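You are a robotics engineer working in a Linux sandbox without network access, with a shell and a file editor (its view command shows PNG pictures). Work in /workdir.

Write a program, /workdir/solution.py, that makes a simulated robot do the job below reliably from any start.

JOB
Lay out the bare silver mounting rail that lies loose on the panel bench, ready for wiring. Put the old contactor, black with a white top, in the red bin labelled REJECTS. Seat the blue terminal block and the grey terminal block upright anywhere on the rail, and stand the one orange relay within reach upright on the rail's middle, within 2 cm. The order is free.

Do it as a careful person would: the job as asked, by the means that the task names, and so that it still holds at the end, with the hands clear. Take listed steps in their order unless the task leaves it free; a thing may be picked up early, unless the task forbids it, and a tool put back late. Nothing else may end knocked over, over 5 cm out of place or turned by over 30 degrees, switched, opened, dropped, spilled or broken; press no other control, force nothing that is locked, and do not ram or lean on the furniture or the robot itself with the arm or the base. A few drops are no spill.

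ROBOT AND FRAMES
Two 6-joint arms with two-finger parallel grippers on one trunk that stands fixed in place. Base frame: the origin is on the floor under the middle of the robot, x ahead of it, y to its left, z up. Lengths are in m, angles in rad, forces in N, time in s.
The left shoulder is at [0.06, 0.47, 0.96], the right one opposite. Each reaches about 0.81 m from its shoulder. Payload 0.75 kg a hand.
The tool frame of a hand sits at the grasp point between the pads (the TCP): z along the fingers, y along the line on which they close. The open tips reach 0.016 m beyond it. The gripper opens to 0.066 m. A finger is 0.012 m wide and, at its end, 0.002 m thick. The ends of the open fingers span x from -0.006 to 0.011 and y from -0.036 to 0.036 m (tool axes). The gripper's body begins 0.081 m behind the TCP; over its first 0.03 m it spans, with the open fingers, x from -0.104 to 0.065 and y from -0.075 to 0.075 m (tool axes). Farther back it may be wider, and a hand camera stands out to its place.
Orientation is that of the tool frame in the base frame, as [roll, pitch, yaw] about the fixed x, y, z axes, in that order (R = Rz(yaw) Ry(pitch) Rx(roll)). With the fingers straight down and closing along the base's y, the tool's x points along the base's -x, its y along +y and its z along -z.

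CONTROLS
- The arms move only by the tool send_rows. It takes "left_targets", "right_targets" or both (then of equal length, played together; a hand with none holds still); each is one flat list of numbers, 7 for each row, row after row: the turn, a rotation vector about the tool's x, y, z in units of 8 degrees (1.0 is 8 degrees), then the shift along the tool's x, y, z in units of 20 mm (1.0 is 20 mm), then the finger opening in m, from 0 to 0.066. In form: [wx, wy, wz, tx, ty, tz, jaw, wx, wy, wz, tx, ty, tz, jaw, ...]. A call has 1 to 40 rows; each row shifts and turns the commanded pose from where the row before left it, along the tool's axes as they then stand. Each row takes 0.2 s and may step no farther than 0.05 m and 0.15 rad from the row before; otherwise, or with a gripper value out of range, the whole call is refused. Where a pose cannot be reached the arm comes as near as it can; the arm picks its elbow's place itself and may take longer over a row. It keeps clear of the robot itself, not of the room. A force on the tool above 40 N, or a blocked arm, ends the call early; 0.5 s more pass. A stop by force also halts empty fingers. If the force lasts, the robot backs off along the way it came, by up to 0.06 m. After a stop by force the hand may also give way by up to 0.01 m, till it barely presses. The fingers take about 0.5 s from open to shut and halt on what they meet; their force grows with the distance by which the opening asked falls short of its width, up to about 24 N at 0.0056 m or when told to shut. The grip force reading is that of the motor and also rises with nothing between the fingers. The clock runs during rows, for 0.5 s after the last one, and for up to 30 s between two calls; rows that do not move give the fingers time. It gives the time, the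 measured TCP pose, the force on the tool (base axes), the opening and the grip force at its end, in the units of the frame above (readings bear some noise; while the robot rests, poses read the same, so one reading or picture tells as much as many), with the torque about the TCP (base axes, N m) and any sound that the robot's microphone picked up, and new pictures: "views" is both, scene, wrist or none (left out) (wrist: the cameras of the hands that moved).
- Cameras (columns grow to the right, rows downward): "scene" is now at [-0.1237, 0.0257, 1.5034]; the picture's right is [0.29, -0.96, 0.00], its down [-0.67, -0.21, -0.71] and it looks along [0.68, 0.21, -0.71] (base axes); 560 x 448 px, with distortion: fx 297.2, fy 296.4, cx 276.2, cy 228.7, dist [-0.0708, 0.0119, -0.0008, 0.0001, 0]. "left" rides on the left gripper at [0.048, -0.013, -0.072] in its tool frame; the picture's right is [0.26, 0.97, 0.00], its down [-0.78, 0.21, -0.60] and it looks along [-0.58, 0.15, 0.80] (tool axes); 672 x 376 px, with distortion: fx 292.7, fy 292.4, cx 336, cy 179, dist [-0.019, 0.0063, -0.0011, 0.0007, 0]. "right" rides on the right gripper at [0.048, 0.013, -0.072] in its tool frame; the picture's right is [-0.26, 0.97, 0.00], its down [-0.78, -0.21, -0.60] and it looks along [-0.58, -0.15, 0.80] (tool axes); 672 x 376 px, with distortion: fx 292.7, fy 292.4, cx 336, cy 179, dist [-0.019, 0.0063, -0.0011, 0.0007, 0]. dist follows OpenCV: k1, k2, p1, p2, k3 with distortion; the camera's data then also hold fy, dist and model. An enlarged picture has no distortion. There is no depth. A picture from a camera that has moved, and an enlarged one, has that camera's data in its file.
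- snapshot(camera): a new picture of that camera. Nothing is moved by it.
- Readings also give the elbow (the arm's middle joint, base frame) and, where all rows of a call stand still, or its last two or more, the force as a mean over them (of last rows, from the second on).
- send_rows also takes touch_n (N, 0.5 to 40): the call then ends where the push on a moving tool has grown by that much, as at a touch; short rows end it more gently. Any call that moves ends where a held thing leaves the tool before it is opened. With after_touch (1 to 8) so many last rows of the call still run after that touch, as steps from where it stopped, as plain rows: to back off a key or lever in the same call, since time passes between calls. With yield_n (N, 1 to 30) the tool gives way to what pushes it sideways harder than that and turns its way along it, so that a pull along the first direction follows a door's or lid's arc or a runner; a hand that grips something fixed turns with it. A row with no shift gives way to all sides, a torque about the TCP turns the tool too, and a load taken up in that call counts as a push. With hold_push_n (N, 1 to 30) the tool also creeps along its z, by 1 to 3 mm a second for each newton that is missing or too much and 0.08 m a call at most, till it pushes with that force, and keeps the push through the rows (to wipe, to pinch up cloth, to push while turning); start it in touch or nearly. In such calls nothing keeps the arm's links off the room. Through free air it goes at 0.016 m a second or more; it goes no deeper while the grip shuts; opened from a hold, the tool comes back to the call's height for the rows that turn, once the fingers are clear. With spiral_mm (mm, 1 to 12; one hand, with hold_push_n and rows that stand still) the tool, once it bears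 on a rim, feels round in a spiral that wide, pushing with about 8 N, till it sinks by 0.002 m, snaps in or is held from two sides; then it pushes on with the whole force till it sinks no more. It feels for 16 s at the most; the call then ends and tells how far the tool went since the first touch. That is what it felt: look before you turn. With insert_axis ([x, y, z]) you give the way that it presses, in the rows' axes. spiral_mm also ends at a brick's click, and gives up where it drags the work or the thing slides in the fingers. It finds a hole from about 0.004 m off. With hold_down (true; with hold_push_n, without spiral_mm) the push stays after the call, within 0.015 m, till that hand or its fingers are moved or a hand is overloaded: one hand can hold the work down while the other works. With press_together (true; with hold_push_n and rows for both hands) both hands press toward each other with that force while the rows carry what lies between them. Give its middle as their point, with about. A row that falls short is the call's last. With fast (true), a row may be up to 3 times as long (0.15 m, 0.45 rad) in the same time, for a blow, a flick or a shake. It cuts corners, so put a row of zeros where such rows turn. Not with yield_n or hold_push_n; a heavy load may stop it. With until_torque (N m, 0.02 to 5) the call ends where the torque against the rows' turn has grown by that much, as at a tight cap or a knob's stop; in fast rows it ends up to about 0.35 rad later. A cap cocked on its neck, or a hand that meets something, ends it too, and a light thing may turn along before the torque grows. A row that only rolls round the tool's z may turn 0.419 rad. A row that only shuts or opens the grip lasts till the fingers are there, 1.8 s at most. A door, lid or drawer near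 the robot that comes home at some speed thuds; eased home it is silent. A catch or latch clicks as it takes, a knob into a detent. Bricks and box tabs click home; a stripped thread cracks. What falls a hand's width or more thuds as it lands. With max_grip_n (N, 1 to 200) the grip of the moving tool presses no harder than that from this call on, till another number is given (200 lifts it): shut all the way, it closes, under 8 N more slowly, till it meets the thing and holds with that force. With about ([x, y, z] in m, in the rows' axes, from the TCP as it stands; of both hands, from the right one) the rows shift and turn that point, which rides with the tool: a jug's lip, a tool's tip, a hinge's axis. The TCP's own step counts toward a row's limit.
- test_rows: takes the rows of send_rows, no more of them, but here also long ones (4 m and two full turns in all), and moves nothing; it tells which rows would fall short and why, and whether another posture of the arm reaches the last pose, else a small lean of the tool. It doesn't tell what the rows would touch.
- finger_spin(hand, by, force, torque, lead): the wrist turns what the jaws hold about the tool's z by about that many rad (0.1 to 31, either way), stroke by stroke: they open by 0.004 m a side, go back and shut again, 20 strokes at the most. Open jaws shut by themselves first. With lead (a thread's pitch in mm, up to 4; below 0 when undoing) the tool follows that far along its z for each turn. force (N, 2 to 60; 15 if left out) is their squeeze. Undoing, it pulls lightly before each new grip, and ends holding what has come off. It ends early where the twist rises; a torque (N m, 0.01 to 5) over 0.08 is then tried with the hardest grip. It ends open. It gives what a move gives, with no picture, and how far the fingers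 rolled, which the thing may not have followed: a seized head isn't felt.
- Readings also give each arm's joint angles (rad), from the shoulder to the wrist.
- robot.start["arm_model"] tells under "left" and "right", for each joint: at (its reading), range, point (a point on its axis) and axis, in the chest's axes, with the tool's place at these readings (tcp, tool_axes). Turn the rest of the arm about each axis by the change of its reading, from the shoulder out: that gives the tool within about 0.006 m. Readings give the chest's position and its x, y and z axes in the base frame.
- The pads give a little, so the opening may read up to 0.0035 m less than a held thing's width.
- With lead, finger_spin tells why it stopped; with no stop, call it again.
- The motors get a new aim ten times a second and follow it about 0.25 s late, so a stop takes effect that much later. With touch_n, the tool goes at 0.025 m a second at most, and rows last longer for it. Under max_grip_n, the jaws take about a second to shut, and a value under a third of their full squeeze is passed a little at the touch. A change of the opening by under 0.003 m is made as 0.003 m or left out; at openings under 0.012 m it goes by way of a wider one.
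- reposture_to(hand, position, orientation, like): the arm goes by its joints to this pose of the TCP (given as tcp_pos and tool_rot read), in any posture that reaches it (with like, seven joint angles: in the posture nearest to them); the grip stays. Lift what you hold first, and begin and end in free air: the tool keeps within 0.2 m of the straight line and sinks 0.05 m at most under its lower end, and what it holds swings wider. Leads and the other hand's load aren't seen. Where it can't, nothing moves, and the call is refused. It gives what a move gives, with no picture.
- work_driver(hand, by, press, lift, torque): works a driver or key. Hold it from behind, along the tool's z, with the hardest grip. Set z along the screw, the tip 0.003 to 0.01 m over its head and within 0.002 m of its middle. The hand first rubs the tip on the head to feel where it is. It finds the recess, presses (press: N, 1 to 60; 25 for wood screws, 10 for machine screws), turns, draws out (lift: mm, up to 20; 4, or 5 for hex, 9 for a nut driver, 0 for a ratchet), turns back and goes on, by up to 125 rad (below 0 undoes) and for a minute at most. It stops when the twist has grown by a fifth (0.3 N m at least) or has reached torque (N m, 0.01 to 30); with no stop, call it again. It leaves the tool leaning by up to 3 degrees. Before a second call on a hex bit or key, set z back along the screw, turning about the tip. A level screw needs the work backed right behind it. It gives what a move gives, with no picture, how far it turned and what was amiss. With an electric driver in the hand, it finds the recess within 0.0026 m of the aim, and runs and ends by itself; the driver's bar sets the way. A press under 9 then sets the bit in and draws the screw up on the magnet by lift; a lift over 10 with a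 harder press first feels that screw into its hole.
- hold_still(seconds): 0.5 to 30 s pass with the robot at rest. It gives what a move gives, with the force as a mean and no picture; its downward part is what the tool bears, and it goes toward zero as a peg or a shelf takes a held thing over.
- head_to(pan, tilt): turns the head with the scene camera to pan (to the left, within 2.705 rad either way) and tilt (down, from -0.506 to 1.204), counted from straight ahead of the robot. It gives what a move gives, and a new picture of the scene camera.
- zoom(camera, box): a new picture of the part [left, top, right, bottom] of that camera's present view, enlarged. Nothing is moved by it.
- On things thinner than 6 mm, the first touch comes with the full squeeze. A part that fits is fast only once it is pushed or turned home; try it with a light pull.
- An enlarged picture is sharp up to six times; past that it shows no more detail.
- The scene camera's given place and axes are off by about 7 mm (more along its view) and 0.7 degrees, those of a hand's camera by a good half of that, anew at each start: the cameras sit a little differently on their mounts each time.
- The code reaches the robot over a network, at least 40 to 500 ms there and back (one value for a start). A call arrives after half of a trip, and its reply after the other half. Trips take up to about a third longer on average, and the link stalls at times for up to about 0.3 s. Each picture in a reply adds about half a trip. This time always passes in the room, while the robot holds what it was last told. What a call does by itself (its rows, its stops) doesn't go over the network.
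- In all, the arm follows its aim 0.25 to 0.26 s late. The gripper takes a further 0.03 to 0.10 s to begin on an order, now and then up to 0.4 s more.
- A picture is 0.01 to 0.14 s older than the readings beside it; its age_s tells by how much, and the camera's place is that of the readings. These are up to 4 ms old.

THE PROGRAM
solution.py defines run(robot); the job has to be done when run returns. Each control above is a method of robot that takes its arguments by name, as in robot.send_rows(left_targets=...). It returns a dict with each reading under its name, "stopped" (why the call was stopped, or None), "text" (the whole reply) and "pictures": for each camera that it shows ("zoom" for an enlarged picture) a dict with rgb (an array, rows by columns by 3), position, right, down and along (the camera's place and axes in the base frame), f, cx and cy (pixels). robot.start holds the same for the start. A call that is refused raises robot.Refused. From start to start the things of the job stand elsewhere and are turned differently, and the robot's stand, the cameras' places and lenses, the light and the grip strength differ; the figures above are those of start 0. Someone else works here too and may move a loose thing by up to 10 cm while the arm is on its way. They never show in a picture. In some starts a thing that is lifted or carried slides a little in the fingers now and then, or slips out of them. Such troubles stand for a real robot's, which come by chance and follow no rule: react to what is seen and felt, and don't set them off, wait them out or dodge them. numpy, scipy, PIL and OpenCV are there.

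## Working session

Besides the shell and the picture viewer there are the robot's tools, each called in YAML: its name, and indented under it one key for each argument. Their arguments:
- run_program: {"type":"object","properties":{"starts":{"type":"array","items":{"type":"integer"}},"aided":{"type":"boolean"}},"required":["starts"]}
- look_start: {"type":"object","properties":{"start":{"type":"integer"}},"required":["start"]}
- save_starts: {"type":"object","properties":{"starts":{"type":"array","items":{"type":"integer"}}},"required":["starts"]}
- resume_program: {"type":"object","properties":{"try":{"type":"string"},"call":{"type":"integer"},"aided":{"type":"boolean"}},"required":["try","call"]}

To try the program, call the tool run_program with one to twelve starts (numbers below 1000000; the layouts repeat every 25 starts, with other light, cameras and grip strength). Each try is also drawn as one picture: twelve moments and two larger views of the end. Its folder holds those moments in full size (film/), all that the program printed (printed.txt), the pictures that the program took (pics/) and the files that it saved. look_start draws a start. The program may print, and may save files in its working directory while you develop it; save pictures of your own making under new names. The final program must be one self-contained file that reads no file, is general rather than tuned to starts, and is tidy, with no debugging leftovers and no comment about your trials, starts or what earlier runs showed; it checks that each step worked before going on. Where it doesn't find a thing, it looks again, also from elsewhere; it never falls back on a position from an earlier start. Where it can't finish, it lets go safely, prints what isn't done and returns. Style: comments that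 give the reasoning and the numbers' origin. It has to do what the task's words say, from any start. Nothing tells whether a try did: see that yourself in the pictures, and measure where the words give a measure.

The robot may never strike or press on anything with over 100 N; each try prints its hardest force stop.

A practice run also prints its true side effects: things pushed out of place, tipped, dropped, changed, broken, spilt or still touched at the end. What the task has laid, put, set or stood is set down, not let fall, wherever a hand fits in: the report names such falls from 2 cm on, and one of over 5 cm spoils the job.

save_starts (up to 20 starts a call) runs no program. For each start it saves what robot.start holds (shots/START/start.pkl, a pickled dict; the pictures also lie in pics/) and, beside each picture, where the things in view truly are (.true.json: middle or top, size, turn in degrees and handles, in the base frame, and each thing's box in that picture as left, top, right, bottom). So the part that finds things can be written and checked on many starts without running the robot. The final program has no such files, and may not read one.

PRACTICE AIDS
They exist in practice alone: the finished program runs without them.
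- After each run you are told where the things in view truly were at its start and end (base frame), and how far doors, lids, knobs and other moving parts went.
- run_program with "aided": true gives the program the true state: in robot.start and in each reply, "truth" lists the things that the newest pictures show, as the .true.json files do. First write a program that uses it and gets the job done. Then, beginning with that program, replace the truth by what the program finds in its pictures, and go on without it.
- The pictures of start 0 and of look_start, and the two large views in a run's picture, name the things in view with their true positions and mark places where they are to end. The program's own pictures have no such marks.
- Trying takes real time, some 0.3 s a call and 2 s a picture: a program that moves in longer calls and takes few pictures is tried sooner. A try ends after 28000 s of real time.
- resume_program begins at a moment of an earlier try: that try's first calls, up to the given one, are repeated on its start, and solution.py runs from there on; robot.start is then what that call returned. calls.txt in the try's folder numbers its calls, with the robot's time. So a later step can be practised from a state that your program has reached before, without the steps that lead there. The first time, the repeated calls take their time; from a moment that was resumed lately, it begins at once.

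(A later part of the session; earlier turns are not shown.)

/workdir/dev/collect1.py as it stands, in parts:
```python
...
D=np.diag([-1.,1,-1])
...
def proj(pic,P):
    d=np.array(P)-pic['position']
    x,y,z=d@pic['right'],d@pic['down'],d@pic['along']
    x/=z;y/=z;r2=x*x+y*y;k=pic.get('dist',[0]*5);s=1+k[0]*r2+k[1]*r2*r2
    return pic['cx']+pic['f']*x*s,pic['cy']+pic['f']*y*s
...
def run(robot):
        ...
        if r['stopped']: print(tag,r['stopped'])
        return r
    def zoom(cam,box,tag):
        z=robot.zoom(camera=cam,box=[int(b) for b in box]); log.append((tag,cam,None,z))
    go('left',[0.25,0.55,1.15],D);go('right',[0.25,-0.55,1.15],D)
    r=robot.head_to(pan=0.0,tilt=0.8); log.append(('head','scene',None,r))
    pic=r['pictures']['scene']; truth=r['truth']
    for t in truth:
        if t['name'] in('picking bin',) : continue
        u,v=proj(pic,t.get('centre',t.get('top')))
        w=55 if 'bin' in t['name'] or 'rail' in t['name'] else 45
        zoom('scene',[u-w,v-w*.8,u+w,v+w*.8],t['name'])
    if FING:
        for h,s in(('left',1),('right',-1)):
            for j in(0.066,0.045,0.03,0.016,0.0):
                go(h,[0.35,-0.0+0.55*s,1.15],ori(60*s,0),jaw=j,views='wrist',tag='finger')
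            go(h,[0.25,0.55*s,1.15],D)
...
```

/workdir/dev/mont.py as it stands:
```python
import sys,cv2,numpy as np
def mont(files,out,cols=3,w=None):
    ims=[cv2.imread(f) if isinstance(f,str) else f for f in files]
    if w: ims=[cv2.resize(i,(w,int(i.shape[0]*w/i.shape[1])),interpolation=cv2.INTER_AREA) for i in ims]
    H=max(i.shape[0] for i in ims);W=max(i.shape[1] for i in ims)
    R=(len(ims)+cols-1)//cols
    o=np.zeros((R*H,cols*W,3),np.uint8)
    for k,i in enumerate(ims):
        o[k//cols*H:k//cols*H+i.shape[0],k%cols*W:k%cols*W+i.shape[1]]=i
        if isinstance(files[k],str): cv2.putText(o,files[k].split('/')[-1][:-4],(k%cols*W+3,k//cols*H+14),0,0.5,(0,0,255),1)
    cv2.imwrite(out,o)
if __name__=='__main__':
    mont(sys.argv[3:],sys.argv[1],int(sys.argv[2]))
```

View /workdir/dev/a.png

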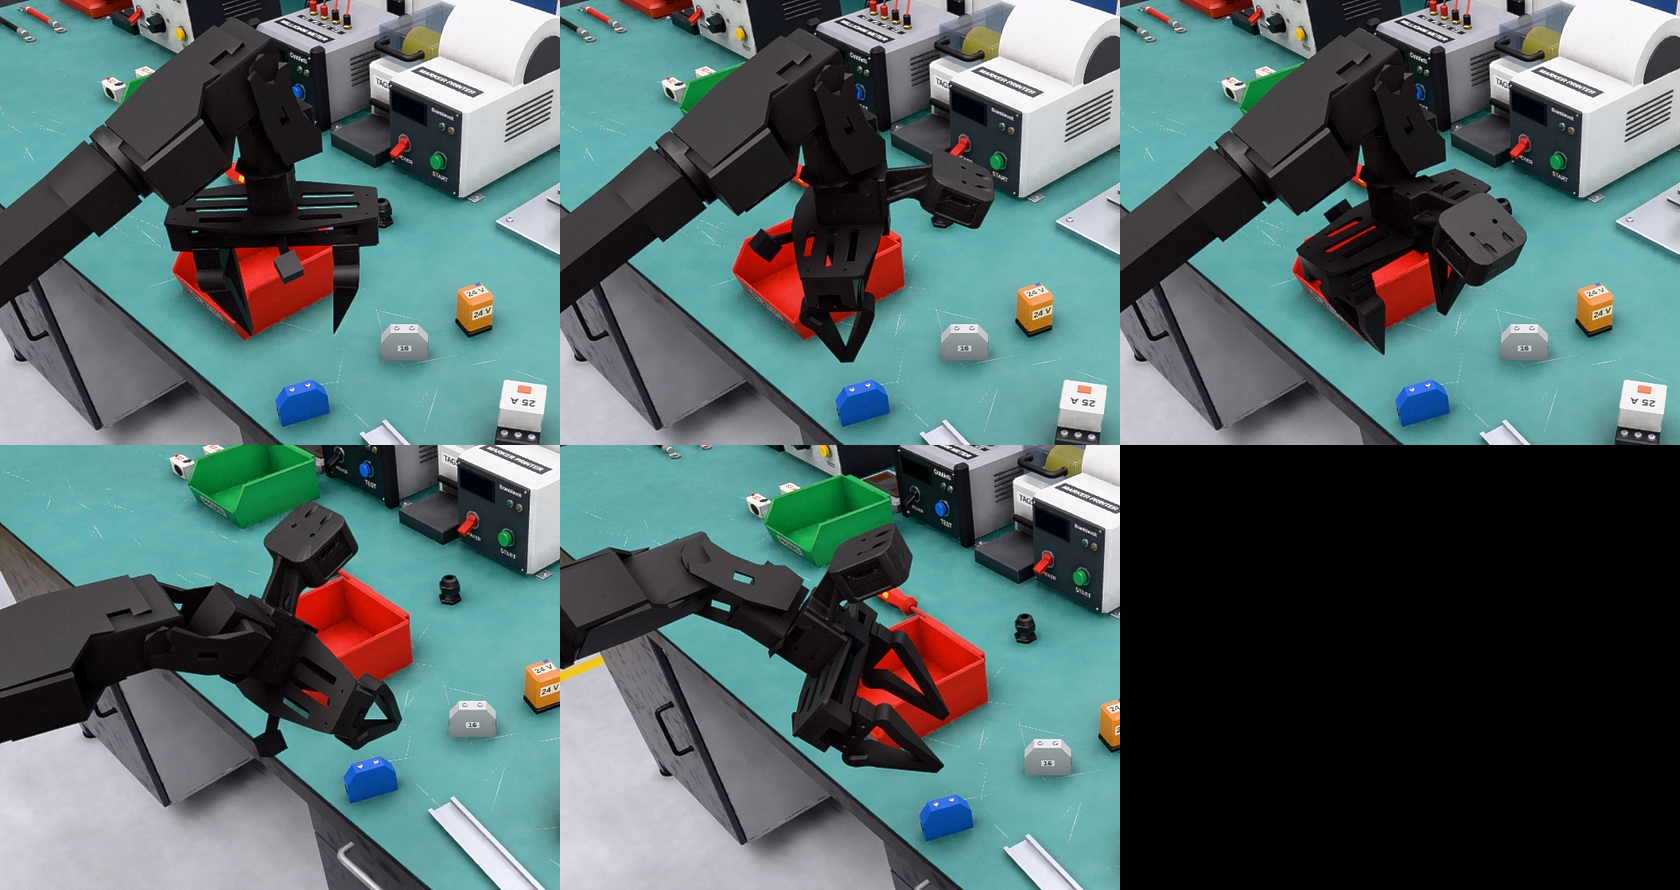

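View /workdir/dev/b.png

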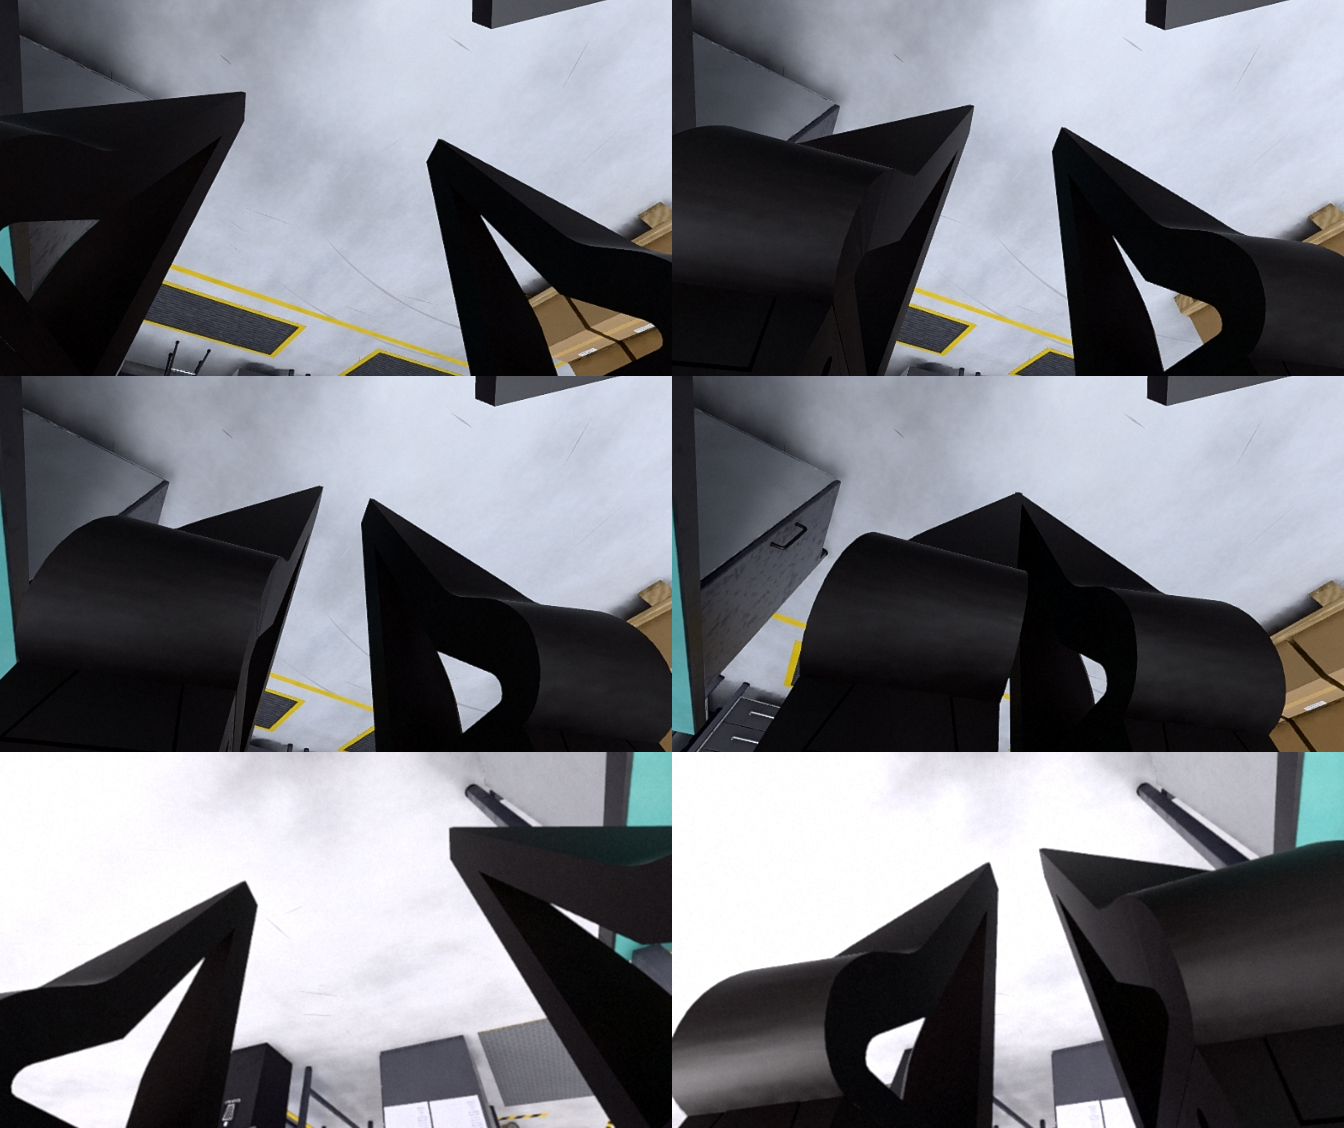

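```bash
cd /workdir; python3 - <<'E'
import pickle,sys,cv2,numpy as np
sys.path.insert(0,'dev')
from mont import mont
st,log=pickle.load(open('runs/005_start14/log.pkl','rb'))
bg=lambda p:p['rgb'][:,:,::-1].copy()
mont([bg(r['pictures']['zoom']) for t,h,c,r in log if h=='scene' and t not in('head','gripper')],'dev/a.png',3)
# bench colour statistics over all starts
for s in range(25):
    d=pickle.load(open(f'shots/{s}/start.pkl','rb'))
    o=[]
    for c in('scene','left','right'):
        im=cv2.blur(d['pictures'][c]['rgb'].astype(np.float32),(3,3))+4
        a=np.log(im[...,1]/im[...,0]);b=np.log(im[...,2]/im[...,1])
        m=(a>0.22)&(abs(b)<0.35)&(im[...,1]>50)
        if m.sum()<300: o.append('-'*22);continue
        o.append('%3d %3d %3d a%.2f b%+.2f'%(*np.median(im[m],0),np.median(a[m]),np.median(b[m])))
    p=d['pictures']
    print(s,' | '.join(o),p['left']['f'],p['left']['cx'],p['left']['cy'],p['right']['f'],p['scene']['f'])
E
```

```text
0 118 195 182 a0.47 b-0.07 | 113 182 168 a0.46 b-0.08 | 104 175 169 a0.51 b-0.04 292.7 336.0 179.0 292.7 297.2
1 105 176 173 a0.48 b-0.02 | 102 172 170 a0.51 b-0.01 |  95 160 161 a0.52 b+0.01 292.7 336.0 179.0 292.7 316.1
2  94 154 154 a0.44 b-0.00 | 112 178 177 a0.43 b-0.00 | 110 169 169 a0.43 b+0.00 292.7 336.0 179.0 292.7 315.0
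3  86 147 133 a0.47 b-0.10 |  95 154 140 a0.46 b-0.09 |  93 152 141 a0.49 b-0.07 292.7 336.0 179.0 292.7 296.1
4  74 129 132 a0.49 b+0.02 |  86 151 159 a0.54 b+0.05 |  54 104 112 a0.65 b+0.06 292.7 336.0 179.0 292.7 296.4
5  99 187 204 a0.61 b+0.09 |  78 143 151 a0.58 b+0.06 |  79 152 164 a0.64 b+0.07 292.7 336.0 179.0 292.7 247.5
6  78 126 114 a0.42 b-0.11 |  95 152 138 a0.45 b-0.10 | 101 151 135 a0.39 b-0.12 292.7 336.0 179.0 292.7 259.5
7 103 171 170 a0.47 b-0.01 |  89 156 160 a0.55 b+0.02 | 115 186 184 a0.47 b-0.01 292.7 336.0 179.0 292.7 315.7
8  81 138 136 a0.48 b-0.02 |  92 149 143 a0.46 b-0.04 |  82 142 137 a0.54 b-0.03 292.7 336.0 179.0 292.7 288.4
9  55 117 125 a0.73 b+0.07 |  69 128 131 a0.60 b+0.03 |  65 122 121 a0.63 b-0.01 292.7 336.0 179.0 292.7 320.2
10  89 155 145 a0.48 b-0.06 | 104 156 145 a0.40 b-0.07 | 102 163 152 a0.45 b-0.06 292.7 336.0 179.0 292.7 324.2
11  76 129 124 a0.49 b-0.03 | 108 169 161 a0.43 b-0.05 | 101 156 148 a0.42 b-0.05 292.7 336.0 179.0 292.7 321.6
12  86 156 155 a0.53 b-0.01 | 107 178 170 a0.48 b-0.05 | ---------------------- 292.7 336.0 179.0 292.7 255.7
13 109 168 157 a0.40 b-0.07 | 123 193 187 a0.44 b-0.03 | 104 157 151 a0.40 b-0.04 292.7 336.0 179.0 292.7 279.4
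14  92 160 165 a0.56 b+0.02 |  90 162 171 a0.57 b+0.05 |  87 154 159 a0.55 b+0.03 292.7 336.0 179.0 292.7 252.8
15  79 149 151 a0.60 b+0.01 |  96 171 168 a0.56 b-0.02 |  66 120 119 a0.61 b-0.03 292.7 336.0 179.0 292.7 304.0
16  83 144 142 a0.50 b-0.01 | 105 173 172 a0.49 b-0.01 | 101 161 156 a0.47 b-0.03 292.7 336.0 179.0 292.7 303.4
17  83 147 140 a0.53 b-0.05 |  94 144 130 a0.42 b-0.11 |  98 157 148 a0.47 b-0.06 292.7 336.0 179.0 292.7 304.9
18  89 149 146 a0.46 b-0.02 |  97 154 151 a0.45 b-0.02 |  95 157 154 a0.50 b-0.02 292.7 336.0 179.0 292.7 246.6
19  86 145 140 a0.48 b-0.04 |  93 158 155 a0.52 b-0.02 |  97 156 151 a0.47 b-0.03 292.7 336.0 179.0 292.7 278.7
20  68 128 125 a0.59 b-0.03 |  83 149 145 a0.56 b-0.03 |  77 138 135 a0.58 b-0.02 292.7 336.0 179.0 292.7 278.1
21  73 134 137 a0.59 b+0.02 |  79 137 138 a0.54 b+0.01 |  81 143 145 a0.56 b+0.02 292.7 336.0 179.0 292.7 291.0
22  69 127 122 a0.57 b-0.03 |  79 135 128 a0.52 b-0.05 |  87 149 142 a0.53 b-0.05 292.7 336.0 179.0 292.7 263.0
23  82 142 130 a0.48 b-0.09 |  93 149 136 a0.44 b-0.10 |  88 136 119 a0.41 b-0.13 292.7 336.0 179.0 292.7 307.6
24  81 143 136 a0.54 b-0.04 |  91 155 147 a0.51 b-0.05 |  89 146 133 a0.48 b-0.09 292.7 336.0 179.0 292.7 301.9
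```

View /workdir/dev/a.png

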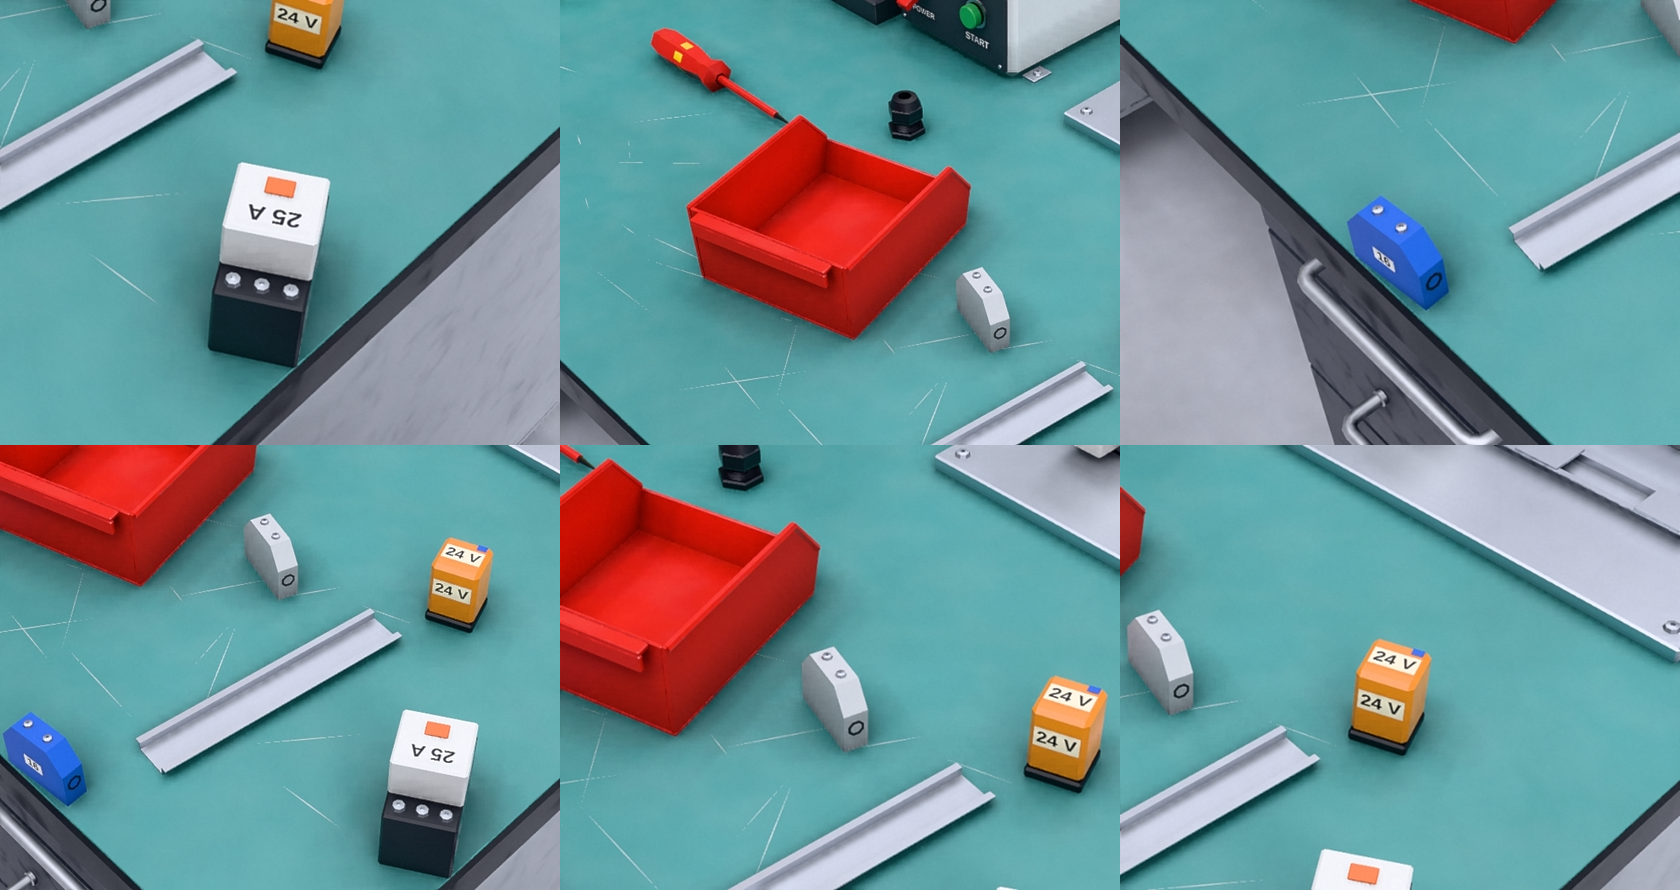

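```bash
cd /workdir; cat > dev/v0.py <<'E'
import numpy as np, cv2
from scipy.spatial import ConvexHull
from scipy.spatial.transform import Rotation
BENCH_Z=0.86
def pose_of(p=(0,0,0),R=None):
    T=np.eye(4); T[:3,3]=p
    if R is not None: T[:3,:3]=R
    return T
def turn(v): return Rotation.from_rotvec(v).as_matrix()
def standing(x,y,yaw,z=BENCH_Z): return pose_of((x,y,z),turn((0,0,yaw)))
def apply(T,P): return np.asarray(P)@T[:3,:3].T+T[:3,3]
inv=np.linalg.inv
BLUE,ORANGE,RED,LIGHT,DARK,TEAL=range(6)
class Part:
    def __init__(self,corners,paint,traced=True):
        self.corners=np.array(corners,float); self.paint=paint
        eq=ConvexHull(self.corners).equations
        self.planes=eq[np.unique(np.round(eq,5)+0.0,axis=0,return_index=True)[1]]
        on=np.abs(self.corners@self.planes[:,:3].T+self.planes[:,3])<1e-6
        n=len(self.corners)
        self.edges=[(self.corners[i],self.corners[j]) for i in range(n) for j in range(i) if traced and (on[i]&on[j]).sum()>=2]
def box(x,y,z): return [(a,b,c) for a in x for b in y for c in z]
def pm(v): return (-v,v)
def raycast(origin,dirs,things):
    depth=np.full(len(dirs),np.inf); paint=np.full(len(dirs),-1); who=np.full(len(dirs),-1)
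    for k,(parts,T) in enumerate(things):
        o=(origin-T[:3,3])@T[:3,:3]; d=dirs@T[:3,:3]
        for part in parts:
            rate=d@part.planes[:,:3].T
            rate[np.abs(rate)<1e-12]=1e-12
            t=-(part.planes[:,:3]@o+part.planes[:,3])/rate
            enter=np.where(rate<0,t,-np.inf).max(1); leave=np.where(rate>0,t,np.inf).min(1)
            hit=(enter<leave)&(enter>0)&(enter<depth)
            depth[hit]=enter[hit];paint[hit]=part.paint;who[hit]=k
    return depth,paint,who
def ramp(v,a,b): return np.clip((v-a)/(b-a),0,1)
class View:
    def __init__(self,pic,gain=None):
        self.f=np.array([pic['f'],pic.get('fy',pic['f'])]); self.c=np.array([pic['cx'],pic['cy']])
        rgb=np.asarray(pic['rgb'])
        if 'dist' in pic:
            K=np.array([[self.f[0],0,self.c[0]],[0,self.f[1],self.c[1]],[0,0,1]])
            rgb=cv2.undistort(rgb,K,np.asarray(pic['dist'],float))
        self.raw=rgb
        self.h,self.w=rgb.shape[:2]
        u,_,vt=np.linalg.svd(np.column_stack([pic['right'],pic['down'],pic['along']]))
        self.T=pose_of(pic['position'],u@vt)
        rgb=cv2.GaussianBlur(rgb.astype(np.float32),(0,0),0.6)
        a,b=self.hues(rgb)
        teal=(a>0.27)&(a<1.0)&(np.abs(b)<0.25)&(rgb[...,1]>70)
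        self.gain=np.array([92,155,152])/np.median(rgb[teal],0) if teal.mean()>0.02 else (np.ones(3) if gain is None else gain)
        self.rgb=rgb=(rgb*self.gain).astype(np.float32)
        a,b=self.hues(rgb); top=rgb.max(2)
        self.paint=[ramp(b,0.25,0.45)*ramp(top,45,70),
            ramp(b,-0.3,-0.5)*ramp(a,0.05,-0.15)*ramp(a,-1.15,-0.9)*ramp(top,60,90),
            ramp(a,-0.7,-1.0)*ramp(top,35,55),
            ramp(a,0.36,0.22)*ramp(a,-0.3,-0.15)*ramp(np.abs(b),0.32,0.2)*ramp(top,75,100),
            ramp(top,90,65)*ramp(a,-0.9,-0.6),
            ramp(a,0.24,0.36)*ramp(np.abs(b),0.3,0.18)*ramp(top,60,85)]
        self.paint=[p.astype(np.float32) for p in self.paint]
    @staticmethod
    def hues(rgb):
        l=np.log(rgb+4); return l[...,1]-l[...,0],l[...,2]-l[...,1]
    def project(self,P):
        q=(np.asarray(P)-self.T[:3,3])@self.T[:3,:3]
        return q[...,:2]/np.maximum(q[...,2:],1e-3)*self.f+self.c,q[...,2]
    def rays(self,uv):
        q=(np.asarray(uv,float)-self.c)/self.f
        return np.concatenate([q,np.ones(q.shape[:-1]+(1,))],-1)@self.T[:3,:3].T
    def on_plane(self,uv,z):
        d=self.rays(uv); return self.T[:3,3]+d*((z-self.T[2,3])/d[...,2:])
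    def inside(self,uv,m=0):
        return (uv[...,0]>=m)&(uv[...,0]<=self.w-1-m)&(uv[...,1]>=m)&(uv[...,1]<=self.h-1-m)
def sample(img,uv):
    return cv2.remap(img,uv.astype(np.float32),None,cv2.INTER_LINEAR,borderMode=cv2.BORDER_REPLICATE)
def outline(view,things,k,spacing=4):
    parts,T=things[k]
    P,E,C,I=[],[],[],[]
    for ip,part in enumerate(parts):
        for ie,(a,b) in enumerate(part.edges):
            (ua,ub),z=view.project(apply(T,[a,b]))
            if z.max()<0.02: continue
            n=int(min(np.linalg.norm(ua-ub)/spacing,120))
            s=(np.arange(n)+0.5)/max(n,1)
            P.append(a+s[:,None]*(b-a));E.append(np.tile((b-a)/np.linalg.norm(b-a),(n,1)));C.append(np.full(n,part.paint));I.append(np.column_stack([np.full(n,ip),np.full(n,ie),s]))
    if not P: return None
    P,E,C,I=[np.concatenate(v) for v in (P,E,C,I)]
    X=apply(T,P); uv,z=view.project(X); o=view.T[:3,3]
    keep=view.inside(uv,4)&(z>0.02)
    keep[keep]=raycast(o,view.rays(uv[keep]),things)[0]>z[keep]-0.0004
    P,E,C,I,X,uv=[v[keep] for v in(P,E,C,I,X,uv)]
    t=view.project(X+1e-4*E@T[:3,:3].T)[0]-uv
    n=np.column_stack([-t[:,1],t[:,0]])/np.linalg.norm(t,axis=1)[:,None]
    _,pa,wa=raycast(o,view.rays(uv+0.3*n),things);_,pb,wb=raycast(o,view.rays(uv-0.3*n),things)
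    n[pa==C]*=-1
    keep=(pa==C)!=(pb==C)
    _,pa,wa=raycast(o,view.rays(uv+2.5*n),things);_,pb,wb=raycast(o,view.rays(uv-2.0*n),things)
    keep&=(pa!=C)&(pb==C)&(wb==k)
    if not keep.any(): return None
    return dict(P=P[keep],uv=uv[keep],n=n[keep],paint=C[keep],beyond=pa[keep],I=I[keep])
def measure(view,o,reach):
    w=6
    ts=np.arange(-2*reach-w,2*reach+w+1)*0.5
    at=o['uv'][:,None]+ts[None,:,None]*o['n'][:,None]
    prof=np.zeros(at.shape[:2],np.float32)
    for c in np.unique(o['paint']):
        m=o['paint']==c; prof[m]=sample(view.paint[c],at[m])
    cs=np.concatenate([np.zeros((len(prof),1)),np.cumsum(prof,1)],1)
    i=np.arange(w,len(ts)-w)
    step=((cs[:,i]-cs[:,i-w])-(cs[:,i+w+1]-cs[:,i+1]))/w
    best=np.argmax(step-0.15*np.abs(ts[i])/reach,1)
    ok=step[np.arange(len(best)),best]>0.5
    t=ts[i][best]
    for _ in range(2):
        s=np.arange(-2.5,2.6,0.5)
        at=o['uv'][:,None]+(t[:,None]+s)[...,None]*o['n'][:,None]
        col=sample(view.rgb,at)
        d=col[:,:2].mean(1)-col[:,-2:].mean(1)
        fr=np.clip(np.einsum('ntc,nc->nt',col-col[:,-2:].mean(1)[:,None],d)/((d*d).sum(1)[:,None]+1),0,1)
        t=t+np.clip(fr.sum(1)*0.5-2.75,-1,1)
    ok&=view.inside(o['uv']+t[:,None]*o['n'],3)
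    return t,ok
def draw(view,things,scale=1):
    im=cv2.resize(view.raw[:,:,::-1],None,fx=scale,fy=scale,interpolation=cv2.INTER_CUBIC)
    for k in range(len(things)):
        o=outline(view,things,k)
        if o is None: continue
        t,ok=measure(view,o,3)
        for uv,g,tt in zip(o['uv'],ok,t):
            p=((uv+0.5)*scale-0.5).round().astype(int)
            cv2.circle(im,tuple(int(v) for v in p),1,(0,255,255) if g and abs(tt)<1.5 else (255,0,255),-1)
    return im
def fit(view,things,sig,cam_sig=None,pivot=None,reaches=(12,8,5,3,3),use=None):
    """sig: {k: 6 sigmas}"""
    things=list(things)
    keys=list(sig)+(['cam'] if cam_sig is not None else [])
    S=np.concatenate([sig[k] if k!='cam' else cam_sig for k in keys]).astype(float)
    x=np.zeros(len(S)); T0={k:things[k][1] for k in sig}; C0=view.T.copy()
    piv=C0[:3,3] if pivot is None else pivot
    for reach in reaches:
        obs=[]
        for k in (use if use is not None else range(len(things))):
            o=outline(view,things,k)
            if o is None: continue
            t,ok=measure(view,o,reach)
            if ok.any(): obs.append((k,o['P'][ok],o['n'][ok],(o['uv']+t[:,None]*o['n'])[ok]))
        for it in range(4):
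            H=np.diag(1/S**2); g=-x/S**2
            for k,P,n,m in obs:
                T=things[k][1]; X=apply(T,P); uv,z=view.project(X)
                r=((m-uv)*n).sum(1)
                nf=n*view.f
                G=np.column_stack([nf,-(n*(uv-view.c)).sum(1)])/z[:,None]@view.T[:3,:3].T
                J=np.zeros((len(r),len(S)))
                if k in sig:
                    j=6*keys.index(k); J[:,j:j+3]=G; J[:,j+3:j+6]=np.cross(X-T[:3,3],G)
                if cam_sig is not None:
                    J[:,-6:-3]=-G; J[:,-3:]=-np.cross(X-piv-x[-6:-3],G)
                w=1/(1+(r/(0.25*reach))**2)
                H+=J.T@(J*w[:,None]); g+=J.T@(w*r)
            x+=np.linalg.solve(H,g)
            for j,k in enumerate(keys):
                d=x[6*j:6*j+6]; R=turn(d[3:])
                if k=='cam': view.T=pose_of(piv+R@(C0[:3,3]-piv)+d[:3],R@C0[:3,:3])
                else: things[k]=(things[k][0],pose_of(T0[k][:3,3]+d[:3],R@T0[k][:3,:3]))
    return things,x,np.sqrt(np.diag(np.linalg.inv(H)))
DIM=dict(bl=.0275,bt=.008,bh=.027,bw=.015,bH=.042,
  rb=.018,rbh=.006,rx=.016,ry=.016,rh=.049,rtx=.016,rty=.012,rH=.054,
  cx=.0225,cy=.0375,ch=.052,wx=.022,wy=.022,wH=.078,
  L=.1,web=.0135,fl=.0175,H=.0075,
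  nx=.07,nb=.077,nf=.077,nl=.095,nlz=.04,nt=.065,nH=.07,hx=.055,hy=.089,hz=.058,hH=.068)
def shapes(D):
    class d: pass
    d.__dict__; [setattr(d,k,v) for k,v in D.items()]
    blk=lambda c:[Part(box(pm(d.bl),pm(d.bt),(0,d.bh))+box(pm(d.bw),pm(d.bt),(d.bH,)),c)]
    side=[(d.nb,0),(d.nb,d.nH),(-d.nt,d.nH),(-d.nl,d.nlz),(-d.nf,0)]
    return dict(blue=blk(BLUE),grey=blk(LIGHT),
      relay=[Part(box(pm(d.rb),pm(d.rb),(0,d.rbh)),DARK),Part(box(pm(d.rx),pm(d.ry),(d.rbh,d.rh))+box(pm(d.rtx),pm(d.rty),(d.rH,)),ORANGE)],
      contactor=[Part(box(pm(d.cx),pm(d.cy),(0,d.ch)),DARK),Part(box(pm(d.wx),pm(d.wy),(d.ch,d.wH)),LIGHT)],
      rail=[Part(box(pm(d.L),pm(d.web),(0,.001)),LIGHT)]+[Part(box(pm(d.L),(s*(d.web-.001),s*y),(z,d.H)),LIGHT) for s in(1,-1) for y,z in((d.web,0),(d.fl,d.H-.001))],
      bin=[Part([(s*x,y,z) for x in(d.nx-.003,d.nx) for y,z in side],RED) for s in(1,-1)]+[
        Part(box(pm(d.nx),(d.nb-.003,d.nb),(0,d.nH)),RED),Part(box(pm(d.nx),(-d.nf,d.nb),(0,.003)),RED),
        Part([(x,y+e,z) for x in pm(d.nx) for y,z in side[3:] for e in(0,.003)],RED),Part(box(pm(d.hx),(d.nb,d.hy),(d.hz,d.hH)),RED)])
def truth_poses(tr):
    out={};bl=[]
    for t in tr:
        c=t.get('centre',t.get('top')); n=t['name']
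        if n not in('contactor','terminal block','mounting rail','relay','rejects bin','picking bin'): continue
        T=standing(c[0],c[1],np.radians(t['yaw']))
        if n=='terminal block': bl.append(T)
        else: out[{'mounting rail':'rail','rejects bin':'bin','picking bin':'bin'}.get(n,n)]=T
    if len(bl)==2: out['blue'],out['grey']=bl
    return out
def shift_search(view,things,use,R=70):
    """image shift that best lays the outlines on the paints"""
    acc=np.zeros((2*R+1,2*R+1),np.float32)
    pad=[cv2.copyMakeBorder(cv2.blur(p,(3,3)),R+8,R+8,R+8,R+8,cv2.BORDER_REPLICATE) for p in view.paint]
    for k in use:
        o=outline(view,things,k)
        if o is None: continue
        for uv,n,c in zip(o['uv'],o['n'],o['paint']):
            a=(uv-4*n).round().astype(int)+8;b=(uv+4*n).round().astype(int)+8
            acc+=np.maximum(pad[c][a[1]:a[1]+2*R+1,a[0]:a[0]+2*R+1]-pad[c][b[1]:b[1]+2*R+1,b[0]:b[0]+2*R+1],0)
    v,u=np.unravel_index(acc.argmax(),acc.shape)
    return np.array([u-R,v-R])
E
cat > dev/dims.py <<'E'
import sys,pickle; sys.path.insert(0,'dev')
from v0 import *
from mont import mont
from scipy.optimize import least_squares
np.set_printoptions(precision=4,suppress=True,linewidth=150)
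SH=shapes(DIM); ims=[]
for run in('005_start7','005_start14'):
    st,log=pickle.load(open(f'runs/{run}/log.pkl','rb'))
    tp=truth_poses([r for t,h,c,r in log if t=='head'][0]['truth'])
    for t,h,c,r in log:
        if h!='scene' or t in('head','gripper'): continue
        v=View(r['pictures']['zoom']); th=[(SH[n],T) for n,T in tp.items()]
        s=shift_search(v,th,range(len(th)))
        v.T[:3,:3]=v.T[:3,:3]@turn([s[1]/v.f[0],-s[0]/v.f[0],0])
        th,x,sd=fit(v,th,{k:[.002,.002,1e-6,1e-6,1e-6,.02] for k in range(len(th))},[.007]*3+[.012]*3)
        print(t,s); ims.append(draw(v,th))
mont(ims[:6]+ims[7:10],'dev/a.png',3)
E
python3 dev/dims.py
```

```text
contactor [-25 -22]
rejects bin [-17 -17]
terminal block [-24 -20]
mounting rail [-20 -18]
terminal block [-25 -20]
relay [-25 -22]
contactor [-13  24]
rejects bin [-9 20]
terminal block [-13  23]
mounting rail [-9 19]
terminal block [-9 24]
relay [-9 24]
```

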